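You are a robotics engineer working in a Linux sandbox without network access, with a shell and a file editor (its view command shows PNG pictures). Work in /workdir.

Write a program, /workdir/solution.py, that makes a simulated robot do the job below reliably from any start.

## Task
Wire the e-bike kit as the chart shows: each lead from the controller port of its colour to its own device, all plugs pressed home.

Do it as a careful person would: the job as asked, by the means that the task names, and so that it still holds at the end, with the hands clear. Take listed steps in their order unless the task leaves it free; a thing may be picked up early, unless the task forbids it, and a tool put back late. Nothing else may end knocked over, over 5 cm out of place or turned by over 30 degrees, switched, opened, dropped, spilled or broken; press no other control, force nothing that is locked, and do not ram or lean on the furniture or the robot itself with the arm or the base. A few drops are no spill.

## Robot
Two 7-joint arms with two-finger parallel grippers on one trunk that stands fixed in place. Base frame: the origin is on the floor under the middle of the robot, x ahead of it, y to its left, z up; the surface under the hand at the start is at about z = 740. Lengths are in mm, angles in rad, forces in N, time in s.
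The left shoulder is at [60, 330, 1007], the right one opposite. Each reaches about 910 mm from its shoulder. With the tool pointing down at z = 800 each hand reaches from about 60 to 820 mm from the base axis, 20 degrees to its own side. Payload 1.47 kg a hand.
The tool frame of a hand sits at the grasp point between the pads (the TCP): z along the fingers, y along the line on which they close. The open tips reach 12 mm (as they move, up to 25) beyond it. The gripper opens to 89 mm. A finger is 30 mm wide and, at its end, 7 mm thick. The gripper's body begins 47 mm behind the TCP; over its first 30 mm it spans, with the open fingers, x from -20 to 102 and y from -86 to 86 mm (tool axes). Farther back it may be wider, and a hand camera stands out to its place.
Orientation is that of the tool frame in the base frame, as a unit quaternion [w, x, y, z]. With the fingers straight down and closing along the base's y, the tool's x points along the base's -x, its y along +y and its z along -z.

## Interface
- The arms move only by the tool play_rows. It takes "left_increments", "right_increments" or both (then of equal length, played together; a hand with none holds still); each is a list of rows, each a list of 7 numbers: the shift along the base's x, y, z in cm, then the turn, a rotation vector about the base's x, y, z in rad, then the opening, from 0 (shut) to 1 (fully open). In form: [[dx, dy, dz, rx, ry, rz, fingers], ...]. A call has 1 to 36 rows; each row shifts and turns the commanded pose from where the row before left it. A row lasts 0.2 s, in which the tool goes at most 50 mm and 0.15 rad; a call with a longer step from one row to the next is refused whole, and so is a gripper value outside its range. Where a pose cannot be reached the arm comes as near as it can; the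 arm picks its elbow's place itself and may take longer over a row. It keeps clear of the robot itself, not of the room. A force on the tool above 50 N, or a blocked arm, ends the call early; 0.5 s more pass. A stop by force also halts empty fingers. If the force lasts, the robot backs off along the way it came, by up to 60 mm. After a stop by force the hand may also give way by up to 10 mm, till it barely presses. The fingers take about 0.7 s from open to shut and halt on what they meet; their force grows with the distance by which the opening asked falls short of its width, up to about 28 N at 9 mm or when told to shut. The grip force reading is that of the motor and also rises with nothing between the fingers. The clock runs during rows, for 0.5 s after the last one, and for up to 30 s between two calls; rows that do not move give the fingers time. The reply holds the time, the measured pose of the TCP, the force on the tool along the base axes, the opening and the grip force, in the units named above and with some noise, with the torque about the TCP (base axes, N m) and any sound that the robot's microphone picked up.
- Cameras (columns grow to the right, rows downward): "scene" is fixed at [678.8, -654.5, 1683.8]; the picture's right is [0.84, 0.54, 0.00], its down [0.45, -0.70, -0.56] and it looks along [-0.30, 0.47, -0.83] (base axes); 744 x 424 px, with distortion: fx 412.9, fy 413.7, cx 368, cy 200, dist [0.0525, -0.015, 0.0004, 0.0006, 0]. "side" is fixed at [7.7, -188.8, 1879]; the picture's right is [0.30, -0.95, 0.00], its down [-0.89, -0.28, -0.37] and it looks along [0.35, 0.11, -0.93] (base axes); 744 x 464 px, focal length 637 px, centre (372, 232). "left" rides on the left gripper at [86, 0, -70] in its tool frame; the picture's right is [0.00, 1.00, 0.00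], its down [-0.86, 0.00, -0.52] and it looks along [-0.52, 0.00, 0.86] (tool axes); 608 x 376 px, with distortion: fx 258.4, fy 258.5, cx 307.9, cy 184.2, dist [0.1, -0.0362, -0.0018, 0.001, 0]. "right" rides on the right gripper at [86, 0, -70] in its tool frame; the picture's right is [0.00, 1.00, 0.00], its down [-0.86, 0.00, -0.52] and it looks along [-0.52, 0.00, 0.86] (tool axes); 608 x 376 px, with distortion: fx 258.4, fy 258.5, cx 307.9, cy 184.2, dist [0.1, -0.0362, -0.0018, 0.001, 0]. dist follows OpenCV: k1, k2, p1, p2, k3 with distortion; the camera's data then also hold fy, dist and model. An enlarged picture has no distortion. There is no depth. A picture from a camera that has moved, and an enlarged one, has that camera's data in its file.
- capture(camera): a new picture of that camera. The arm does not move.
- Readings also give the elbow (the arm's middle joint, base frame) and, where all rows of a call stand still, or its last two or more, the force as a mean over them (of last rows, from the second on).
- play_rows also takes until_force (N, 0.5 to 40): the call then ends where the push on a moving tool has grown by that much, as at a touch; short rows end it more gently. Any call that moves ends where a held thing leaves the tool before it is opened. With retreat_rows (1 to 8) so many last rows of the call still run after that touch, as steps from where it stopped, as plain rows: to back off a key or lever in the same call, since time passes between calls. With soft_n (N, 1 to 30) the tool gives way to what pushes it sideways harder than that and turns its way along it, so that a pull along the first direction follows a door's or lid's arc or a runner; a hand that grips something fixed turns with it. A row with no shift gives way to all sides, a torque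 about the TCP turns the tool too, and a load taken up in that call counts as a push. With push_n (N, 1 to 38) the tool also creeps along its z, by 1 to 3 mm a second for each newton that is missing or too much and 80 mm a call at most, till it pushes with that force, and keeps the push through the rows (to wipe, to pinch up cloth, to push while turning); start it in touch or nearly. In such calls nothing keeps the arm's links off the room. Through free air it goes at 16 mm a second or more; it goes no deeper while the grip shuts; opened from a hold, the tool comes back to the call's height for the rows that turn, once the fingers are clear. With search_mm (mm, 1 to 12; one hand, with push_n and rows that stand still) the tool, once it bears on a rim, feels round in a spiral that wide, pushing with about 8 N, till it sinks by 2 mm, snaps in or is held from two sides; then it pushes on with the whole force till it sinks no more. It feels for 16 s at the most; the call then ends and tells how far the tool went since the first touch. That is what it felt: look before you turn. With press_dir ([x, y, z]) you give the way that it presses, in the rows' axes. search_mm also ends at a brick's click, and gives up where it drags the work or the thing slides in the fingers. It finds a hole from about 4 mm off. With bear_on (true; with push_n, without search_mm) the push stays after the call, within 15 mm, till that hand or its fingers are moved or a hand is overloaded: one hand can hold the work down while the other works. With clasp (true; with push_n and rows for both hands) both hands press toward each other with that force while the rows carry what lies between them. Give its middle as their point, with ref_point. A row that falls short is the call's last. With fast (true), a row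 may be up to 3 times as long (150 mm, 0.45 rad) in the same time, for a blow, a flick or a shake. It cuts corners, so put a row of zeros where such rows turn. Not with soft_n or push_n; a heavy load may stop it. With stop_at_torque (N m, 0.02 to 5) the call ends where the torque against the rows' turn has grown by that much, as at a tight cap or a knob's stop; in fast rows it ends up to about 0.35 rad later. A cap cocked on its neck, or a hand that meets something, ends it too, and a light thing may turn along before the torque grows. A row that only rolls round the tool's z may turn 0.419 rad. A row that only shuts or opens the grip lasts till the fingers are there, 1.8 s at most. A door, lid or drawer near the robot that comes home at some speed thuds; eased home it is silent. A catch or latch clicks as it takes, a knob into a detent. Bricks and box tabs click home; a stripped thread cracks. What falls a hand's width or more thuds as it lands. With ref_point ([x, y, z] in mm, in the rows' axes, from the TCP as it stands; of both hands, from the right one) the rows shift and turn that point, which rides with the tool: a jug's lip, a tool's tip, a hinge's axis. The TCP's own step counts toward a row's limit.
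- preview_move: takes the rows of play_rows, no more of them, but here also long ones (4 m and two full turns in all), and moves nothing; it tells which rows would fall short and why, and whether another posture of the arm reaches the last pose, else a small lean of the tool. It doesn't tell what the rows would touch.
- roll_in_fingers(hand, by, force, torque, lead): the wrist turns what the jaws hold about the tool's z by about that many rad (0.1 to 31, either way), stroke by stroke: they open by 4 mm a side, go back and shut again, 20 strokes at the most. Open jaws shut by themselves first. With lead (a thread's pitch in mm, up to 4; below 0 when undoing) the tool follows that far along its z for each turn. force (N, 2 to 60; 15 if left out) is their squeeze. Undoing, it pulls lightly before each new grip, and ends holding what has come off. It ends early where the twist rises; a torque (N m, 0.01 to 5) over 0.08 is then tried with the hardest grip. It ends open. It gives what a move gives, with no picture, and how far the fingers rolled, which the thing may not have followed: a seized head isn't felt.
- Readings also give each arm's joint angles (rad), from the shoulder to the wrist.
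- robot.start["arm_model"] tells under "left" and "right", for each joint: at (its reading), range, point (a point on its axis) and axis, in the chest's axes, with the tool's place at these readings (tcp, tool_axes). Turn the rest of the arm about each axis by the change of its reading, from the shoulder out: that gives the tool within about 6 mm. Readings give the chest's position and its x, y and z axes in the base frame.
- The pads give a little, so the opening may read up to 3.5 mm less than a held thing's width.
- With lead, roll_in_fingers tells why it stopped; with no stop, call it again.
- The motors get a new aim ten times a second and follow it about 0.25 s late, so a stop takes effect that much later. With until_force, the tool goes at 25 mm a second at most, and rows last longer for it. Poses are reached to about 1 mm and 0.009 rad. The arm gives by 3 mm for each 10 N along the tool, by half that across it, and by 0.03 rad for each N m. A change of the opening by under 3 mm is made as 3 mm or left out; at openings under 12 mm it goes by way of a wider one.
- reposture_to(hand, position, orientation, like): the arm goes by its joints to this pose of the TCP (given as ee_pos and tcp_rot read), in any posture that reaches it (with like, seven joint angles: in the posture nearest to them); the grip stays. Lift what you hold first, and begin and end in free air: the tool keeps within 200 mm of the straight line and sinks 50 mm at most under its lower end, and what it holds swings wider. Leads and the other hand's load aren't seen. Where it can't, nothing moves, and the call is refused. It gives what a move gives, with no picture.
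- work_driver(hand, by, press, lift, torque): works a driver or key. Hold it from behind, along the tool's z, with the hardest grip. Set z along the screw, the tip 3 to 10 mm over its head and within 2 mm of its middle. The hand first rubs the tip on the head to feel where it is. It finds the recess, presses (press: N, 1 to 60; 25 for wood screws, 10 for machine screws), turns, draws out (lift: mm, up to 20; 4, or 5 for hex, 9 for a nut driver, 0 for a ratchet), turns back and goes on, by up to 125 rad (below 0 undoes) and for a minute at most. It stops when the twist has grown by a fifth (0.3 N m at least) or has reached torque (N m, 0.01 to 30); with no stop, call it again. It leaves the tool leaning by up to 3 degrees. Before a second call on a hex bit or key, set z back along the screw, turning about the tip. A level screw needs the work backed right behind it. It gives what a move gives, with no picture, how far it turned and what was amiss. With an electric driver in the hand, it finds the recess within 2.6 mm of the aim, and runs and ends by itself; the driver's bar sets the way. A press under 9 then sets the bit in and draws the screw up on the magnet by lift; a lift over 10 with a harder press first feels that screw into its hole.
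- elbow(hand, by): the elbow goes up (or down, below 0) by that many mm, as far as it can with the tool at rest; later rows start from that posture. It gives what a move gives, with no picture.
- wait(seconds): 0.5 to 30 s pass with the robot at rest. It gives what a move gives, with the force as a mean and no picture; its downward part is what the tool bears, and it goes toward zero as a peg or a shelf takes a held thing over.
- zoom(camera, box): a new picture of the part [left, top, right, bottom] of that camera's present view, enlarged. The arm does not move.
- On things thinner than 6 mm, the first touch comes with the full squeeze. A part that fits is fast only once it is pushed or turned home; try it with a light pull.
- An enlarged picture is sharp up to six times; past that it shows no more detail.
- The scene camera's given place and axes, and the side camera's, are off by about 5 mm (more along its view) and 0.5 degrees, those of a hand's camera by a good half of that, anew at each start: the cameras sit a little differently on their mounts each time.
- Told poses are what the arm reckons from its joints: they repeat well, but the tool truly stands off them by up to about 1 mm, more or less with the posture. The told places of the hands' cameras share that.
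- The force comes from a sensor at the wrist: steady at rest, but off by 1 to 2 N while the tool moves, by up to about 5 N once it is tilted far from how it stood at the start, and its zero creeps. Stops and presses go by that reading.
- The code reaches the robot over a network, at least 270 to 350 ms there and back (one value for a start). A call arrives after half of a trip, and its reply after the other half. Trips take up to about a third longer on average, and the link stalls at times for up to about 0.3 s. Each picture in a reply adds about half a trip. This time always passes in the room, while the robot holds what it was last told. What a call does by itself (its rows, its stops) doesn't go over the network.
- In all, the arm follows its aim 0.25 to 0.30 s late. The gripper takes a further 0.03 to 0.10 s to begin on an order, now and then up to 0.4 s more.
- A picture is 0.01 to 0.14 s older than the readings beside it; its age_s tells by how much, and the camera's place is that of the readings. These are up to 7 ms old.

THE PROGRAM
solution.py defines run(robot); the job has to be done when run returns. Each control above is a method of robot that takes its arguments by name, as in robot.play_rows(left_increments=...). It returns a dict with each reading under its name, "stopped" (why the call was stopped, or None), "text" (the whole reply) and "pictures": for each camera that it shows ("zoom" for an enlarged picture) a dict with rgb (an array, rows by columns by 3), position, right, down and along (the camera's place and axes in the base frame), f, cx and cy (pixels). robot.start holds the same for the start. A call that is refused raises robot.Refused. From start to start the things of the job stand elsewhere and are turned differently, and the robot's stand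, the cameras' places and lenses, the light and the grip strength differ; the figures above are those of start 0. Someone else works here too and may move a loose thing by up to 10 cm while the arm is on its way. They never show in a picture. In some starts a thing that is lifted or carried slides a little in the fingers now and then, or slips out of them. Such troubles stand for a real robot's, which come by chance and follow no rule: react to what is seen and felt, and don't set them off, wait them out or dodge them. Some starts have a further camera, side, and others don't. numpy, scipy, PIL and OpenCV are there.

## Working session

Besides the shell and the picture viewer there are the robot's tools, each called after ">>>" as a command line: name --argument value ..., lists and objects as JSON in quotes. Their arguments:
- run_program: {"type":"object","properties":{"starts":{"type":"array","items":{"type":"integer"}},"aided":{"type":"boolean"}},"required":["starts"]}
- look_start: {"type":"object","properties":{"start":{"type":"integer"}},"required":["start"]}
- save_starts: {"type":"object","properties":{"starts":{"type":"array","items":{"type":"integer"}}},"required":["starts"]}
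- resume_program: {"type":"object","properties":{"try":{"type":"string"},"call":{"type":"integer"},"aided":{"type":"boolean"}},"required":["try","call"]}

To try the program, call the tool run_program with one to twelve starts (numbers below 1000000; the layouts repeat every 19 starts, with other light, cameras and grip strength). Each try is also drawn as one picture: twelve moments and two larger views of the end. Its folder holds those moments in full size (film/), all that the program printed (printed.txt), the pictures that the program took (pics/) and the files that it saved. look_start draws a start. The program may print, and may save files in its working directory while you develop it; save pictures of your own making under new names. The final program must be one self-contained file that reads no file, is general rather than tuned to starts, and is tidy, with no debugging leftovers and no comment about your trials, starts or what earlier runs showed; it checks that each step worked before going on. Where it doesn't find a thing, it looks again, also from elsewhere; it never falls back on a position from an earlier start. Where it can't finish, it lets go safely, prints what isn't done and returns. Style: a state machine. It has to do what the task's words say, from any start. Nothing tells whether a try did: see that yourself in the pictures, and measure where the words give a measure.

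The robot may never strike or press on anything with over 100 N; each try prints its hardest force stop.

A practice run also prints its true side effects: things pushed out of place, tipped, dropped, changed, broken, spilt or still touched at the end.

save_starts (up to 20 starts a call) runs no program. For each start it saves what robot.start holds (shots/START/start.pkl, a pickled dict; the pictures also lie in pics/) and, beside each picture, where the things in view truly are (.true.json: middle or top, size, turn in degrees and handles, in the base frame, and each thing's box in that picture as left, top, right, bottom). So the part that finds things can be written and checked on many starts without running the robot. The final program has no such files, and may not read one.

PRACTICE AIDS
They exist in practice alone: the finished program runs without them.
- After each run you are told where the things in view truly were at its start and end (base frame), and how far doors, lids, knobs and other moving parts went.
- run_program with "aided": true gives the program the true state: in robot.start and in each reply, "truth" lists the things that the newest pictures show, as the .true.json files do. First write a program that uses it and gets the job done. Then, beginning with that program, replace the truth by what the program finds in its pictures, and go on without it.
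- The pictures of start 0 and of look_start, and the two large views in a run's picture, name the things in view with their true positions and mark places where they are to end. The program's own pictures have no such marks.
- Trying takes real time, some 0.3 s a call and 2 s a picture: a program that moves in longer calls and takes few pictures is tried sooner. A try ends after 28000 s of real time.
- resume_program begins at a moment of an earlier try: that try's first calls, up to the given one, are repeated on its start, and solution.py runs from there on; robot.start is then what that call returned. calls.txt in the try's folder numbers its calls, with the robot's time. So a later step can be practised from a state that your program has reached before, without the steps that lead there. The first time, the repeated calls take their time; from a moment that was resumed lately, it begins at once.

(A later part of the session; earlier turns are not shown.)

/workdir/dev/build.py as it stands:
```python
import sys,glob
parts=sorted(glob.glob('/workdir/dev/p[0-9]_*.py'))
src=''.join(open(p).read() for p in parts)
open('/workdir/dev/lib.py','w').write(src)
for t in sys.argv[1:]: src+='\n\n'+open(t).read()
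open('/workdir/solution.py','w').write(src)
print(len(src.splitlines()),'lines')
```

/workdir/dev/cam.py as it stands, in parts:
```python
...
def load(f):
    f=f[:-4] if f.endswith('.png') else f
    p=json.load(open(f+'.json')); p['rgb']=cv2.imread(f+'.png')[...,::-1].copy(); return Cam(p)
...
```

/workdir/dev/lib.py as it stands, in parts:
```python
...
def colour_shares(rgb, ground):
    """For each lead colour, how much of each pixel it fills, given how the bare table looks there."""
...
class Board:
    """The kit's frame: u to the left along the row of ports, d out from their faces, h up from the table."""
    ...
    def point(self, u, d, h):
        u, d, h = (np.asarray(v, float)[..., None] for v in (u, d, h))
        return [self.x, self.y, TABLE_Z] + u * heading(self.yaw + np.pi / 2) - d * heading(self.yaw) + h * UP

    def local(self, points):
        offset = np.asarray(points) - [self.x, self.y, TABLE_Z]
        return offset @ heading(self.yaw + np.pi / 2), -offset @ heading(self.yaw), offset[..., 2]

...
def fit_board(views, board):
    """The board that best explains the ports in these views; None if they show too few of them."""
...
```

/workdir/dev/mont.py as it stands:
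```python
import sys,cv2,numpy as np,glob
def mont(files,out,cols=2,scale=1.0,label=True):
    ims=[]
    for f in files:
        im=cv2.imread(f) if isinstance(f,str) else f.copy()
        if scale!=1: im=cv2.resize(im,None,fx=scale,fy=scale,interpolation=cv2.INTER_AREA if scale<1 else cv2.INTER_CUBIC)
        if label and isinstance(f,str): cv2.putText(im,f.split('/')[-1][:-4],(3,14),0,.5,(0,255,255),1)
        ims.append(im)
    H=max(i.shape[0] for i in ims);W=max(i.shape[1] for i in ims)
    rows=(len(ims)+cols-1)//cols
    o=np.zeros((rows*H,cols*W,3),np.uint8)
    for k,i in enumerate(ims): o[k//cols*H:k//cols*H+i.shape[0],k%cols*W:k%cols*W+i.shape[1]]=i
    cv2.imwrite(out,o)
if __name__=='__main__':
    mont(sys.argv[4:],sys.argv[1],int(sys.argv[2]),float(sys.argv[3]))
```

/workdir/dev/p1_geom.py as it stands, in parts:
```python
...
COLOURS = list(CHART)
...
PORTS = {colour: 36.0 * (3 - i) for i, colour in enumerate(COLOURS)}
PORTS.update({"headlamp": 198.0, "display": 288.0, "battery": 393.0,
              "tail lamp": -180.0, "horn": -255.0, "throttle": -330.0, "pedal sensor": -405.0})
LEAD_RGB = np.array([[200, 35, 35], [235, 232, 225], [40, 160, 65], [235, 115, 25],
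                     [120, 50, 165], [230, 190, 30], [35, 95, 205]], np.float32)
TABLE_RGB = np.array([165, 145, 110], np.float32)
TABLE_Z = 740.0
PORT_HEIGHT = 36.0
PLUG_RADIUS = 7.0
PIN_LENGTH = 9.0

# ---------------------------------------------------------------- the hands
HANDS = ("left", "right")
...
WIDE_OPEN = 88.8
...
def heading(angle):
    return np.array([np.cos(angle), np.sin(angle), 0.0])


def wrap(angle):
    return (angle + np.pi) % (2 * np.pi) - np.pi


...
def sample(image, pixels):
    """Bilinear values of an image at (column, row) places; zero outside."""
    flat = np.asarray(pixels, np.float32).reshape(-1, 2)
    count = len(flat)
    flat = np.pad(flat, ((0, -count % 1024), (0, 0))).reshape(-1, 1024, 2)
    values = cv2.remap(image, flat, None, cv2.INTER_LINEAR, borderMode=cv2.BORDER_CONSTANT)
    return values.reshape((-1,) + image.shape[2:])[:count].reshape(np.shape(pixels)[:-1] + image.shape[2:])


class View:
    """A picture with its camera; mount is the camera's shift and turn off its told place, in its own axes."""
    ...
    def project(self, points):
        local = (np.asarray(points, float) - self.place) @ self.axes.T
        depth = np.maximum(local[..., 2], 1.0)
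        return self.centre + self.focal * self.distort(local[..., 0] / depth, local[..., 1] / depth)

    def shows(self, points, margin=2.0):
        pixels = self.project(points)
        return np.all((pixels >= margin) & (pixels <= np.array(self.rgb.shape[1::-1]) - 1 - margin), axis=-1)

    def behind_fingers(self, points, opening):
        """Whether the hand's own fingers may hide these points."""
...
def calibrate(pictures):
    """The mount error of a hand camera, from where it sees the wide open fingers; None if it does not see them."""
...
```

```bash
cd /workdir; python3 - <<'E'
s=open('/workdir/dev/p1_geom.py').read()
s=s.replace('"headlamp": 198.0, "display": 288.0, "battery": 393.0','"headlamp": 195.0, "display": 285.0, "battery": 392.0')
s=s.replace('''PLUG_RADIUS = 7.0
PIN_LENGTH = 9.0
''','''# A plug from its middle: the face lies ahead and the pin beyond; behind, it tapers to the cable.
PLUG_RADIUS = 7.0
PLUG_FACE = 14.0
PLUG_TAIL = 22.0
PIN_LENGTH = 9.0
PIN_RADIUS = 2.5
CABLE_RADIUS = 2.0
CABLE_LENGTH = 350.0
PLUG_PROFILE = ([-PLUG_TAIL - 0.5, -PLUG_TAIL, -12.0, -7.7], [CABLE_RADIUS, 3.0, 4.25, PLUG_RADIUS])
''')
open('/workdir/dev/p1_geom.py','w').write(s)
E
cat > dev/p4_leads.py <<'E'


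# ---------------------------------------------------------------- seeing the leads
@dataclass
class Plug:
    colour: str
    place: np.ndarray
    yaw: float
    likeness: float
    covered: bool = False
    cable: list = field(default_factory=list)  # (place, heading towards the plug), from the plug on


def plug_outline(along, across, slant, softness):
    """How much of the lead's colour a plug puts at these places of a level plane through its axis, and where that
    tells nothing because of the pin.  slant is how far the line of sight moves, along and across, per mm of height."""
    height = np.linspace(-PLUG_RADIUS, PLUG_RADIUS, 11)[:, None]
    a, off_axis = along - slant[0] * height, np.hypot(across - slant[1] * height, height)
    depth = np.minimum(np.interp(a, *PLUG_PROFILE) - off_axis, PLUG_FACE - a).max(0)
    pin = np.minimum(PIN_RADIUS + 1.0 - off_axis, PIN_LENGTH / 2 + 1.5 - np.abs(a - PLUG_FACE - PIN_LENGTH / 2)).max(0)
    return np.clip(0.5 + depth / softness, 0.0, 1.0), pin > 0.0


class TableMap:
    """Part of the table as one picture shows it, laid out in the board's frame and split into the leads' colours."""

    def __init__(self, view, board, opening, u_range, d_range, cell=1.0, height=PLUG_RADIUS):
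        self.view, self.board, self.cell, self.height = view, board, cell, height
        self.us, self.ds = np.arange(*u_range, cell), np.arange(*d_range, cell)
        self.points = board.point(self.us[None, :], self.ds[:, None], height)
        self.seen = view.shows(self.points) & ~view.behind_fingers(self.points, opening)
        self.rgb = sample(view.rgb, view.project(self.points))
        self.shares = colour_shares(self.rgb, self.bare_table()) * self.seen[..., None]
        on_plate = (self.ds[:, None] < PLATE_OUT + 4.0) & (np.abs(self.us) < PLATE_END + 12.0)
        orange = self.shares[..., COLOURS.index("orange")]
        orange[on_plate] = np.clip((orange[on_plate] - 0.7) / 0.3, 0.0, 1.0)

    def bare_table(self):
        """The table's colour at each place, with its shadows and without the leads."""
        table = self.seen & (self.ds[:, None] > PLATE_OUT + 4.0) & (self.ds[:, None] < TABLE_DEPTH)
        if not table.any():
            return TABLE_RGB
        usual = np.median(self.rgb[table], axis=0)
        ratio = self.rgb / np.maximum(usual, 8.0)
        table &= (np.ptp(ratio, axis=-1) < 0.25 * ratio.mean(-1)) & (ratio.mean(-1) > 0.3)
        if not table.any():
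            return usual
        stride = max(1, round(2.0 / self.cell))
        nearest = ndimage.distance_transform_edt(~table[::stride, ::stride], return_distances=False,
                                                 return_indices=True)
        filled = self.rgb[::stride, ::stride][tuple(nearest)].astype(np.uint8)
        return cv2.resize(cv2.medianBlur(filled, 25), self.rgb.shape[1::-1]).astype(np.float32)

    def pixels(self, points):
        u, d, _ = self.board.local(points)
        return np.stack([u - self.us[0], d - self.ds[0]], -1) / self.cell

    def own(self, colour, points):
        return sample(self.shares[..., COLOURS.index(colour)], self.pixels(points))

    def others(self, colour, points):
        shares = sample(self.shares, self.pixels(points))
        return np.delete(shares, COLOURS.index(colour), axis=-1).max(-1)

    def fit_plug(self, colour, place, yaw):
        """The plug that best fits the picture near a guess."""
        near = self.seen & (np.linalg.norm(self.points - place, axis=-1) < 36.0)
        offsets, shares = self.points[near] - place, self.shares[near]
        close = np.abs(offsets @ heading(yaw + np.pi / 2)) < 17.0
        offsets, shares = offsets[close], shares[close]
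        own = np.clip((shares[:, COLOURS.index(colour)] - 0.15) / 0.7, 0.0, 1.0)
        foreign = np.delete(shares, COLOURS.index(colour), axis=1).max(1, initial=0.0) > 0.5
        sight = self.view.place - place
        softness = 1.0 + 1.5 * np.linalg.norm(sight) / self.view.focal[0]

        def compare(trial):
            axes = np.array([heading(trial[2]), heading(trial[2] + np.pi / 2)])
            along, across = axes @ (offsets - [trial[0], trial[1], 0.0]).T
            model, pin = plug_outline(along, across, axes @ sight / sight[2], softness)
            weight = np.where(pin, 0.3, 1.0) * np.clip((30.0 + along) / 6.0, 0.4, 1.0)
            return model, np.where(foreign, 0.4, weight) * (own - model), along

        trial = optimize.least_squares(lambda t: compare(t + 50.0)[1], np.array([0.0, 0.0, yaw]) - 50.0,
                                       diff_step=[4e-3, 4e-3, 4e-4], x_scale=[1.0, 1.0, 0.08], max_nfev=12).x + 50.0
        model, misfit, along = compare(trial)
        area = model.sum() * self.cell ** 2
        likeness = (1.0 - np.sum(misfit ** 2) / max(model.sum(), 1.0)) * min(1.0, area / 380.0)
        hidden = np.sum((model > 0.9) & foreign & (along > -PLUG_TAIL)) * self.cell ** 2
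        return Plug(colour, place + [trial[0], trial[1], 0.0], float(wrap(trial[2])), likeness, hidden > 12.0)

    def plugs(self, colour):
        """Everything here that looks like a plug of this colour, the likeliest first."""
        own = self.shares[..., COLOURS.index(colour)]
        thick = cv2.GaussianBlur(own, (0, 0), 4.5 / self.cell)
        found = []
        for _ in range(5):
            at = np.unravel_index(np.argmax(thick), thick.shape)
            if thick[at] < 0.45:
                break
            place = self.points[at]
            thick[np.linalg.norm(self.points - place, axis=-1) < 22.0] = 0.0
            yaws = np.linspace(0.0, np.pi, 18, endpoint=False)
            bar = np.stack(np.meshgrid(np.arange(-16.0, 16.1, 2.0), [-4.0, 0.0, 4.0]), -1).reshape(-1, 2)
            filled = [self.own(colour, place + bar @ [heading(a), heading(a + np.pi / 2)]).sum() for a in yaws]
            axis = yaws[np.argmax(filled)]
            plug = max((self.fit_plug(colour, place - 2.0 * heading(a), a) for a in (axis, axis + np.pi)),
                       key=lambda p: p.likeness)
            if plug.likeness > 0.55 and all(np.linalg.norm(plug.place - p.place) > 12.0 for p in found):
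                found.append(plug)
        return sorted(found, key=lambda p: -p.likeness)


class Overview:
    """The whole working area, from maps that each answer for the part nearest to their camera."""

    def __init__(self, maps):
        self.maps = maps

    def read(self, values, points):
        best, result = np.inf, 0.0
        for part in self.maps:
            seen = sample(part.seen.astype(np.float32), part.pixels(points)) > 0.5
            distance = np.where(seen, np.linalg.norm(points - part.view.place, axis=-1), np.inf)
            result, best = np.where(distance < best, values(part), result), np.minimum(distance, best)
        return result

    def own(self, colour, points):
        return self.read(lambda part: part.own(colour, points), points)

    def others(self, colour, points):
        return self.read(lambda part: part.others(colour, points), points)

    def plugs(self, colour):
        rated = [(plug.likeness - np.linalg.norm(plug.place - part.view.place) / 3000.0, plug)
                 for part in self.maps for plug in part.plugs(colour)]
        found = []
        for _, plug in sorted(rated, key=lambda pair: -pair[0]):
            if all(np.linalg.norm(plug.place - p.place) > 18.0 for p in found):
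                found.append(plug)
        return found

    def follow_cable(self, colour, place, course, length=280.0, step=6.0):
        """Places along a cable, each with the heading back along it, from a start and a first course."""
        bends = np.radians(np.arange(-60.0, 60.1, 7.5))
        ahead = np.array([4.0, 7.0, 10.0, 13.0, 16.0])
        trail, lost = [], 0
        while len(trail) * step < length and lost <= 3:
            rays = place + ahead[None, :, None] * np.array([heading(course + b) for b in bends])[:, None]
            fit = np.maximum(self.own(colour, rays), 0.3 * self.others(colour, rays)).mean(1) - 0.12 * bends ** 2
            course += bends[np.argmax(fit)]
            place = place + step * heading(course)
            section = place + np.arange(-4.0, 4.1)[:, None] * heading(course + np.pi / 2)
            weight = self.own(colour, section) ** 2
            lost = 0 if weight.max() > 0.08 else lost + 1
            if not lost:
                place = weight @ section / weight.sum()
            trail.append(None if lost else (place, course + np.pi))
        return trail
E
python3 - <<'E'
s=open('/workdir/dev/p1_geom.py').read()
s=s.replace('''PORT_HEIGHT = 36.0
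''','''TABLE_DEPTH = 290.0
PLATE_OUT = 10.0
PLATE_END = 460.0
PORT_HEIGHT = 36.0
''')
open('/workdir/dev/p1_geom.py','w').write(s)
E
python3 dev/build.py; cat > dev/viz.py <<'E'
import cv2,numpy as np
from lib import *
def draw(maps,plugs,board,u=(-640,640),d=(-10,320),scale=1.0,marks=(),raw=True):
    us=np.arange(u[1],u[0],-1/scale); ds=np.arange(d[0],d[1],1/scale)
    P=board.point(us[None,:],ds[:,None],7.)
    O=Overview(maps)
    ch=[]
    for c in range(3):
        if raw: ch.append(O.read(lambda m:sample(np.ascontiguousarray(m.rgb[...,c]),m.pixels(P)),P))
        else: ch.append(O.read(lambda m:sample((m.shares@LEAD_RGB[:,c]).astype(np.float32),m.pixels(P)),P))
    im=np.clip(np.stack(ch[::-1],-1),0,255).astype(np.uint8).copy()
    def px(p):
        a,b,_=board.local(p); return (int(round((u[1]-a)*scale)),int(round((b-d[0])*scale)))
    for p in plugs:
        h,n=heading(p.yaw),heading(p.yaw+np.pi/2)
        pts=[p.place+a*h+b*n for a,b in((23,0),(14,10),(-22,10),(-22,-10),(14,-10))]
        cv2.polylines(im,[np.array([px(q) for q in pts])],True,(0,0,0) if not p.covered else (255,0,255),1,cv2.LINE_AA)
        x,y=px(p.place); cv2.putText(im,'%s%d'%(p.colour[0],p.likeness*100),(x-12,y-13),0,.38,(255,255,0),1)
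        for c in p.cable[:25]:
            if c is not None: cv2.circle(im,px(c[0]),1,(0,0,0),-1)
    for m in marks: cv2.drawMarker(im,px(m),(255,255,255),cv2.MARKER_CROSS,14,1)
    return im
E
cat > /tmp/t.py <<'E'
import sys; sys.path.insert(0,'/workdir/dev')
from lib import *
from viz import draw
from mont import mont
import pickle,time,glob
np.set_printoptions(precision=1,suppress=True,linewidth=200)
ims=[]
for f in sorted(glob.glob('/workdir/runs/010_*/log.pkl')):
    D=pickle.load(open(f,'rb')); b=Board(*D['board']); print(f)
    m={h:calibrate([p for t,hh,p in D['log'] if hh==h and not t.startswith('close')]) for h in HANDS}
    B=fit_board([View(p,m[h]) for t,h,p in D['log'] if t.startswith('front')],b)
    t0=time.time()
    maps=[TableMap(View(p,m[h]),B,WIDE_OPEN,(float(t[4:])-400,float(t[4:])+400),(-5,320)) for t,h,p in D['log'] if t.startswith('over')]
    t1=time.time()
    O=Overview(maps); P=[p for c in COLOURS for p in O.plugs(c)]
    t2=time.time()
    for p in P: p.cable=O.follow_cable(p.colour,p.place-PLUG_TAIL*heading(p.yaw),p.yaw+np.pi)
    print(len(P),t1-t0,t2-t1,time.time()-t2)
    err=[]
    for t in D['truth']:
        if t['name'].endswith('plug'):
            p=min(P,key=lambda p:np.linalg.norm(p.place-t['centre'])); e=p.place-t['centre']
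            err.append('%s(%.1f,%.1f)'%(p.colour[0],e@heading(p.yaw),e@heading(p.yaw+np.pi/2)))
    print(' '.join(err))
    for t,h,p in D['log']:
        if t.startswith('close'):
            w=t.split(); c=np.array([float(w[3]),float(w[4]),747]); u,d,_=B.local(c)
            M=TableMap(View(p,m[h]),B,24,(u-60,u+60),(d-60,d+60),0.7)
            print('  close',w[1],[('%.2f'%q.likeness,'%.1f %.1f'%((q.place-c)@heading(q.yaw),(q.place-c)@heading(q.yaw+np.pi/2)),round(np.degrees(q.yaw)),q.covered) for q in M.plugs(w[1])])
    ims.append(draw(maps,P,B,scale=1.15))
mont(ims,'/tmp/m.png',1)
E
python3 /tmp/t.py
```

```text
542 lines
/workdir/runs/010_start0/log.pkl
16 0.26729345321655273 2.0040833950042725 1.2544186115264893
r(-0.4,1.6) r(-1.8,-1.7) g(0.1,0.6) g(-2.7,-1.2) w(4.2,0.2) w(-0.1,0.2) p(1.2,1.2) p(-1.5,-0.2) o(-0.7,0.1) o(-4.0,-0.1)
  close orange [('0.97', '-1.9 -0.4', 91, np.False_)]
  close purple [('0.99', '-1.6 0.1', 95, np.False_)]
/workdir/runs/010_start11/log.pkl
15 0.26150989532470703 2.023935317993164 0.8685283660888672
r(-2.8,1.3) r(0.2,0.5) g(-3.4,-0.8) g(-1.6,1.3) w(-1.7,0.9) r(88.3,33.2) p(-0.7,-2.3) o(77.5,173.2) o(-3.3,-1.4) o(-2.3,1.6)
  close white [('0.97', '0.7 0.9', 101, np.False_)]
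  close purple [('0.99', '-0.0 -0.7', -92, np.False_), ('0.58', '-14.1 -1.6', -94, np.False_)]
  close white [('0.95', '-0.4 0.2', -81, np.False_)]
  close green [('0.98', '0.2 -0.5', -91, np.False_)]
/workdir/runs/010_start17/log.pkl
14 0.25788092613220215 1.9634721279144287 1.045142412185669
r(-1.9,1.3) r(-0.5,-1.2) g(-1.9,-1.2) g(-2.2,0.5) w(-4.6,-0.5) w(1.4,-0.5) b(116.9,27.7) p(-0.8,1.2) o(-2.4,-0.9) o(-1.9,1.0)
  close white [('0.92', '-3.9 -0.5', -86, np.False_)]
  close white [('0.97', '-0.9 -1.0', 97, np.False_)]
  close orange [('0.97', '-1.2 -0.2', 83, np.False_)]
  close green [('0.98', '-1.0 -0.3', -95, np.False_), ('0.59', '-15.0 -1.1', -97, np.False_)]
/workdir/runs/010_start5/log.pkl
19 0.2595837116241455 2.620201826095581 1.1374149322509766
r(0.1,-4.0) r(0.1,3.1) g(-1.7,2.5) g(-1.5,-2.3) w(1.7,-3.2) w(-0.7,3.9) p(1.0,3.1) p(-2.0,-2.1) o(-2.0,1.8) o(-1.8,-1.7)
  close red [('0.99', '-0.5 -0.2', 80, np.False_)]
  close green [('0.99', '-2.7 0.3', 89, np.False_)]
  close white [('0.77', '-5.5 -3.2', -117, np.False_)]
```

View /tmp/m.png

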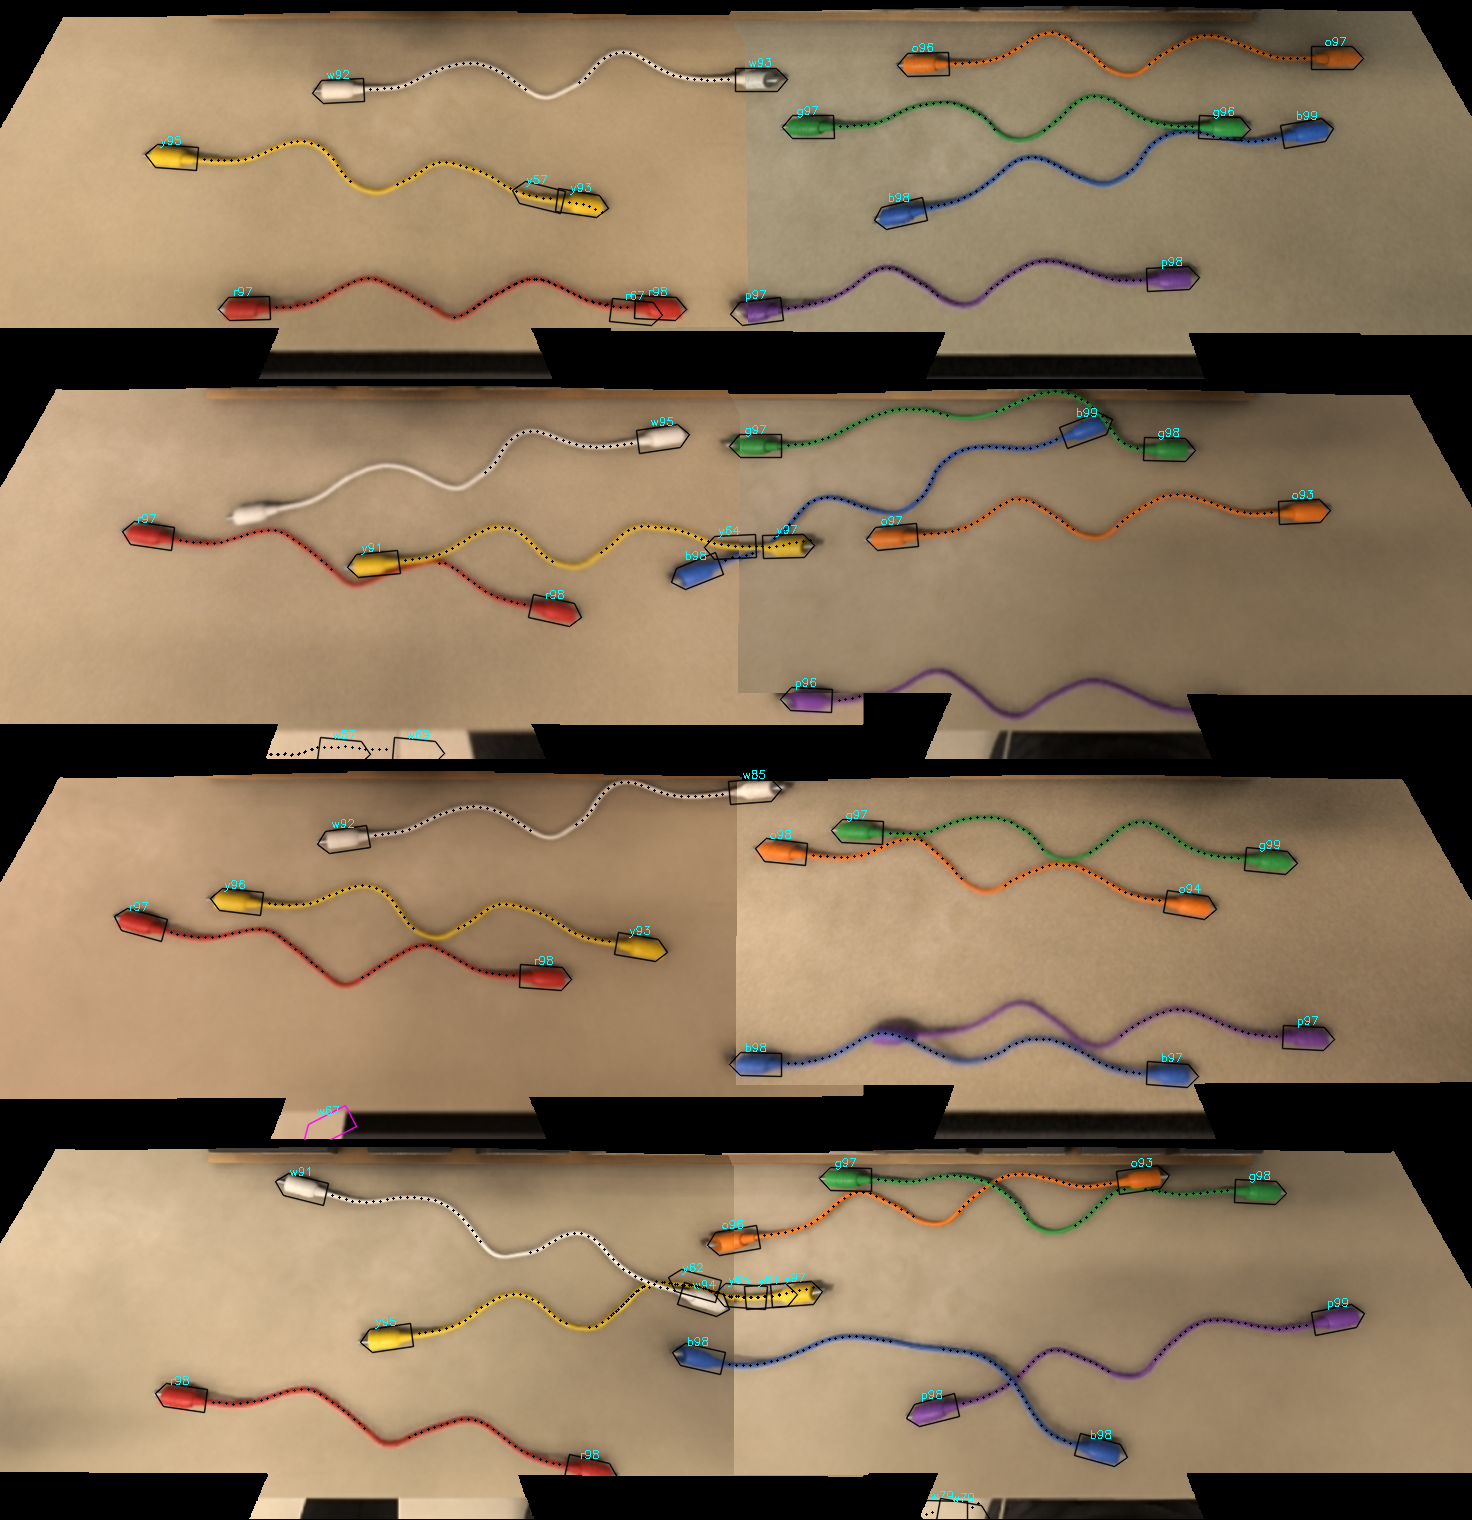

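```bash
cd /workdir; cat > /tmp/t2.py <<'E'
import sys; sys.path.insert(0,'/workdir/dev')
from lib import *
from viz import draw
from mont import mont
import pickle,time,glob
ims=[]
for f,u,d in (('17',(-300,0),(190,300)),('5',(-100,200),(70,180)),('17',(-100,200),(-5,105))):
    D=pickle.load(open(f'/workdir/runs/010_start{f}/log.pkl','rb')); b=Board(*D['board'])
    m={h:calibrate([p for t,hh,p in D['log'] if hh==h and not t.startswith('close')]) for h in HANDS}
    B=fit_board([View(p,m[h]) for t,h,p in D['log'] if t.startswith('front')],b)
    maps=[TableMap(View(p,m[h]),B,WIDE_OPEN,(float(t[4:])-400,float(t[4:])+400),(-5,320)) for t,h,p in D['log'] if t.startswith('over')]
    ims+=[draw(maps,[],B,u,d,2.5),draw(maps,[],B,u,d,2.5,raw=False)]
mont(ims,'/tmp/m.png',2)
E
python3 /tmp/t2.py
```

```text
(no output)
```

View /tmp/m.png

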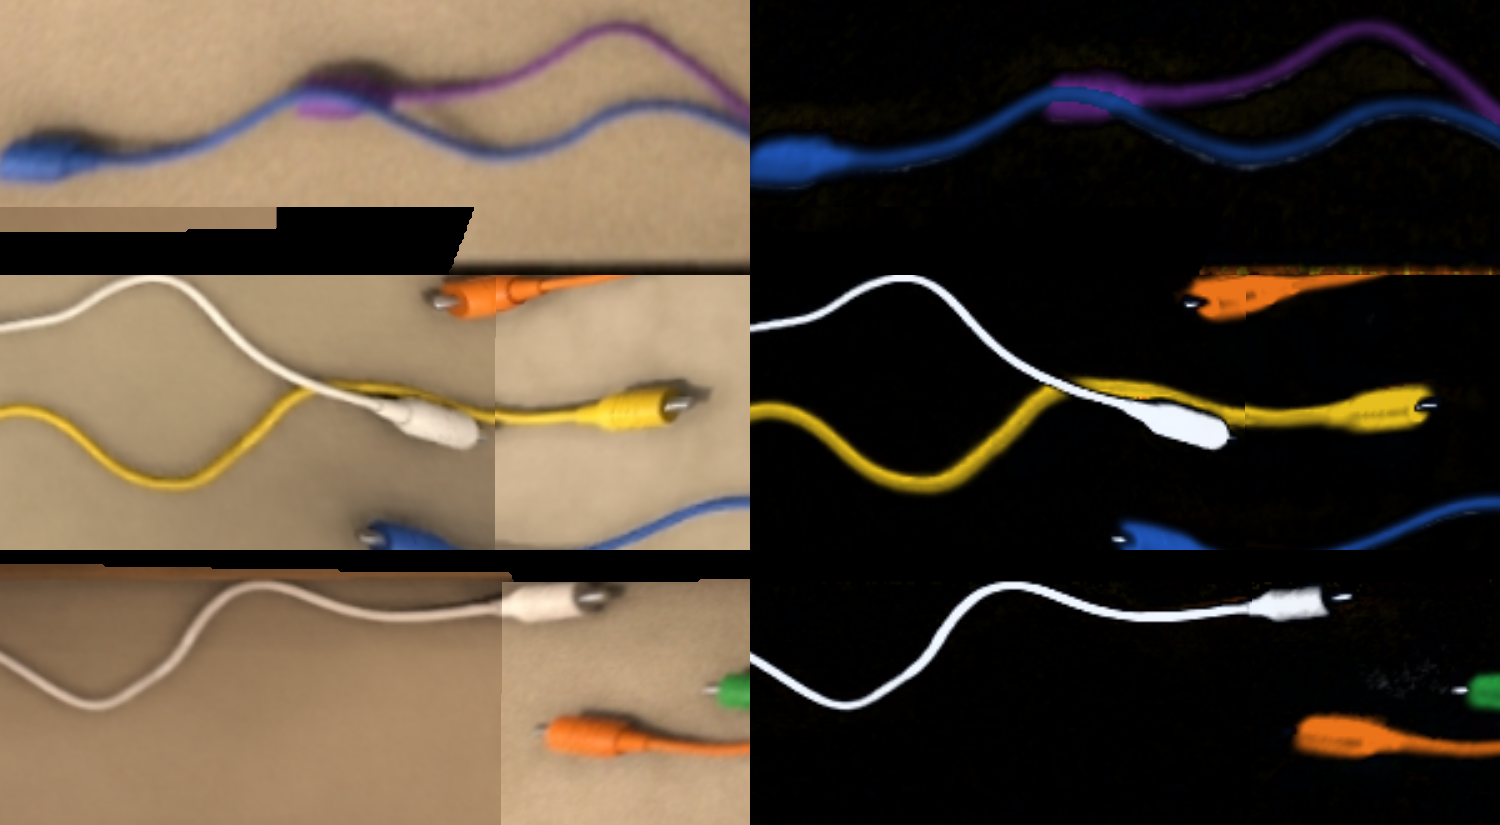

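```bash
cd /workdir; python3 - <<'E'
s=open('/workdir/dev/p4_leads.py').read()
a=s.index('    def plugs(self, colour):\n        """Everything')
s=s[:a]+'''    def axis_at(self, colour, place):
        """The heading, either way, along which the lead runs here."""
        yaws = np.linspace(0.0, np.pi, 18, endpoint=False)
        bar = np.stack(np.meshgrid(np.arange(-16.0, 16.1, 2.0), [-3.0, 0.0, 3.0]), -1).reshape(-1, 2)
        filled = [self.own(colour, place + bar @ [heading(a), heading(a + np.pi / 2)]).sum() for a in yaws]
        return yaws[np.argmax(filled)]

    def plugs(self, colour):
        """Everything here that clearly looks like a plug of this colour."""
        own = self.shares[..., COLOURS.index(colour)]
        thick = cv2.GaussianBlur(own, (0, 0), 4.5 / self.cell)
        thick[cv2.blur(own, (round(40.0 / self.cell),) * 2) > 0.6] = 0.0
        found = []
        for _ in range(6):
            at = np.unravel_index(np.argmax(thick), thick.shape)
            if thick[at] < 0.5:
                break
            place = self.points[at]
            thick[np.linalg.norm(self.points - place, axis=-1) < 24.0] = 0.0
            axis = self.axis_at(colour, place)
            found.append(max((self.fit_plug(colour, place - 2.0 * heading(a), a) for a in (axis, axis + np.pi)),
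                             key=lambda plug: plug.likeness))
        return [plug for plug in found if plug.likeness > CLEAR_LIKENESS]

    def loose_ends(self, colour):
        """Places where a cable of this colour stops in plain view, each taken for a plug that cannot be made out."""
        untraced = cv2.GaussianBlur(self.shares[..., COLOURS.index(colour)], (0, 0), 2.0 / self.cell)
        found = []
        for _ in range(4):
            at = np.unravel_index(np.argmax(untraced), untraced.shape)
            if untraced[at] < 0.3:
                break
            seed, axis = self.points[at], self.axis_at(colour, self.points[at])
            halves = [[(seed, course + np.pi)] + list(filter(None, follow_cable(self, colour, seed, course, 420.0)))
                      for course in (axis, axis + np.pi)]
            for place, _ in halves[0] + halves[1]:
                cv2.circle(untraced, tuple(int(v) for v in self.pixels(place)), round(14.0 / self.cell), 0.0, -1)
            for place, back in (half[-1] for half in halves if len(halves[0] + halves[1]) > 12):
                if self.sees(place - 25.0 * heading(back)):
                    guess = place + 10.0 * heading(back)
                    likeness = self.fit_plug(colour, guess, back + np.pi).likeness
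                    found.append(Plug(colour, guess, float(wrap(back + np.pi)), likeness, covered=True))
        return found


def follow_cable(sight, colour, place, course, length):
    """Steps along a cable from a place and a first course: (place, heading back), or None where it is hidden."""
    bends = np.radians(np.arange(-37.5, 38.0, 7.5))
    ahead = np.array([4.0, 7.0, 10.0, 13.0, 16.0])
    trail, courses, lost = [], [course] * 3, 0
    while len(trail) * CABLE_STEP < length and lost <= 3:
        rays = place + ahead[None, :, None] * np.array([heading(course + b) for b in bends])[:, None]
        fit = np.maximum(sight.own(colour, rays), 0.3 * sight.others(colour, rays)).mean(1) - 0.2 * bends ** 2
        course += bends[np.argmax(fit)]
        if abs(course - courses[-3]) > 1.65:
            return trail[:-1]
        courses.append(course)
        place = place + CABLE_STEP * heading(course)
        section = place + np.arange(-4.0, 4.1)[:, None] * heading(course + np.pi / 2)
        weight = sight.own(colour, section) ** 2
        lost = 0 if weight.max() > 0.08 else lost + 1
        if not lost:
            place = weight @ section / weight.sum()
        trail.append(None if lost else (place, course + np.pi))
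    return trail


class Overview:
    """The whole working area, from maps that each answer for the part nearest to their camera."""

    def __init__(self, maps):
        self.maps = maps

    def read(self, values, points):
        best, result = np.inf, 0.0
        for part in self.maps:
            distance = np.where(part.sees(points), np.linalg.norm(points - part.view.place, axis=-1), np.inf)
            result, best = np.where(distance < best, values(part), result), np.minimum(distance, best)
        return result

    def own(self, colour, points):
        return self.read(lambda part: part.own(colour, points), points)

    def others(self, colour, points):
        return self.read(lambda part: part.others(colour, points), points)

    def loose_plugs(self, colour, seated):
        """The plugs of a lead that lie on the table, given the places of those that sit in their ports."""
        found = []
        for search, apart in ((TableMap.plugs, 15.0), (TableMap.loose_ends, 45.0)):
            if len(found) + len(seated) == 2:
                break
            rated = [(plug.likeness - np.linalg.norm(plug.place - part.view.place) / 3000.0, plug)
                     for part in self.maps for plug in search(part, colour)
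                     if all(np.linalg.norm(plug.place - part.behind(place)) > apart for place in seated)]
            for _, plug in sorted(rated, key=lambda pair: -pair[0]):
                if len(found) + len(seated) < 2 and all(np.linalg.norm(plug.place - p.place) > apart for p in found):
                    found.append(plug)
        return found
'''
s=s.replace('''    def own(self, colour, points):
        return sample(self.shares[..., COLOURS.index(colour)], self.pixels(points))
''','''    def sees(self, points):
        return sample(self.seen.view(np.uint8), self.pixels(points)) > 0

    def behind(self, point):
        """Where something above the map's level shows in the map."""
        ray = point - self.view.place
        return self.view.place + ray * (TABLE_Z + self.height - self.view.place[2]) / ray[2]

    def own(self, colour, points):
        return sample(self.shares, self.pixels(points))[..., COLOURS.index(colour)]
''',1)
s=s.replace('''    covered: bool = False
    cable: list = field(default_factory=list)  # (place, heading towards the plug), from the plug on
''','''    covered: bool = False
''')
s=s.replace('''# ---------------------------------------------------------------- seeing the leads
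''','''# ---------------------------------------------------------------- seeing the leads
CLEAR_LIKENESS = 0.72
CABLE_STEP = 6.0


''')
s=s.replace('''        self.seen = view.shows(self.points) & ~view.behind_fingers(self.points, opening)
''','''        self.seen = view.shows(self.points) & ~view.behind_fingers(self.points, opening)
        self.seen &= self.ds[:, None] < TABLE_DEPTH
''')
s=s.replace("table = self.seen & (self.ds[:, None] > PLATE_OUT + 4.0) & (self.ds[:, None] < TABLE_DEPTH)","table = self.seen & (self.ds[:, None] > PLATE_OUT + 4.0)")
s=s.replace('''        own = np.clip((shares[:, COLOURS.index(colour)]''','''        if len(offsets) < 100:
            return Plug(colour, place, yaw, 0.0)
        own = np.clip((shares[:, COLOURS.index(colour)]''')
s=s.replace(".max(1, initial=0.0) > 0.5",".max(1) > 0.5")
open('/workdir/dev/p4_leads.py','w').write(s)
s=open('/workdir/dev/p1_geom.py').read()
s=s.replace("TABLE_DEPTH = 290.0","TABLE_DEPTH = 302.0")
s=s.replace('''    flat = np.pad(flat, ((0, -count % 1024), (0, 0))).reshape(-1, 1024, 2)
''','''    columns = min(count, 1024)
    flat = np.pad(flat, ((0, -count % columns), (0, 0))).reshape(-1, columns, 2)
''')
open('/workdir/dev/p1_geom.py','w').write(s)
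s=open('/workdir/dev/viz.py').read()
s=s.replace("for c in p.cable[:25]:","for c in follow_cable(O,p.colour,p.place-PLUG_TAIL*heading(p.yaw),p.yaw+np.pi,120):")
open('/workdir/dev/viz.py','w').write(s)
E
python3 dev/build.py; cat > /tmp/t.py <<'E'
import sys; sys.path.insert(0,'/workdir/dev')
from lib import *
from viz import draw
from mont import mont
import pickle,time,glob
print(cv2.__version__)
ims=[]
for f in sorted(glob.glob('/workdir/runs/010_*/log.pkl')):
    D=pickle.load(open(f,'rb')); b=Board(*D['board']); print(f)
    m={h:calibrate([p for t,hh,p in D['log'] if hh==h and not t.startswith('close')]) for h in HANDS}
    B=fit_board([View(p,m[h]) for t,h,p in D['log'] if t.startswith('front')],b)
    maps=[TableMap(View(p,m[h]),B,WIDE_OPEN,(float(t[4:])-400,float(t[4:])+400),(-5,305)) for t,h,p in D['log'] if t.startswith('over')]
    t1=time.time()
    O=Overview(maps); P=[p for c in COLOURS for p in O.loose_plugs(c,[])]
    print(len(P),time.time()-t1,[(p.colour,round(p.likeness,2),np.round(B.local(p.place)[:2]),round(np.degrees(p.yaw))) for p in P if p.covered or p.likeness<.9])
    # wireframe check of board boxes
    if f.endswith('start0/log.pkl') or f.endswith('start17/log.pkl'):
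      for t,h,p in D['log']:
        if t in('front293','front-293') or (t=='cal' and f.endswith('start17/log.pkl')):
            v=View(p,m[h]); im=cv2.resize(p['rgb'][...,::-1],None,fx=1.25,fy=1.25,interpolation=cv2.INTER_CUBIC)
            for u0,u1,d1,h1 in ((-460,460,10,8),(-440,435,0,52),(-145,145,0,65),(-440,-145,-10,115),(155,330,-10,115),(350,435,-2,115)):
                q=np.array([[u0,d1,0],[u0,d1,h1],[u1,d1,h1],[u1,d1,0]],float)
                q=np.concatenate([np.linspace(a,b_,30) for a,b_ in zip(q,q[1:])]); w=B.point(*q.T); ok=v.shows(w)
                for x,y in v.project(w)[ok]: cv2.circle(im,(int((x+.5)*1.25),int((y+.5)*1.25)),1,(0,255,0) if h1<100 else (255,0,255),-1)
            ims.append(im)
mont(ims,'/tmp/m.png',2)
E
python3 /tmp/t.py
```

```text
588 lines
4.12.0
/workdir/runs/010_start0/log.pkl
14 1.4139151573181152 []
/workdir/runs/010_start11/log.pkl
13 1.1921424865722656 []
/workdir/runs/010_start17/log.pkl
14 1.4168596267700195 [('white', np.float64(0.85), array([-16.,  17.]), -86), ('purple', np.float64(0.83), array([-132.,  221.]), 103)]
/workdir/runs/010_start5/log.pkl
14 1.5931065082550049 []
```

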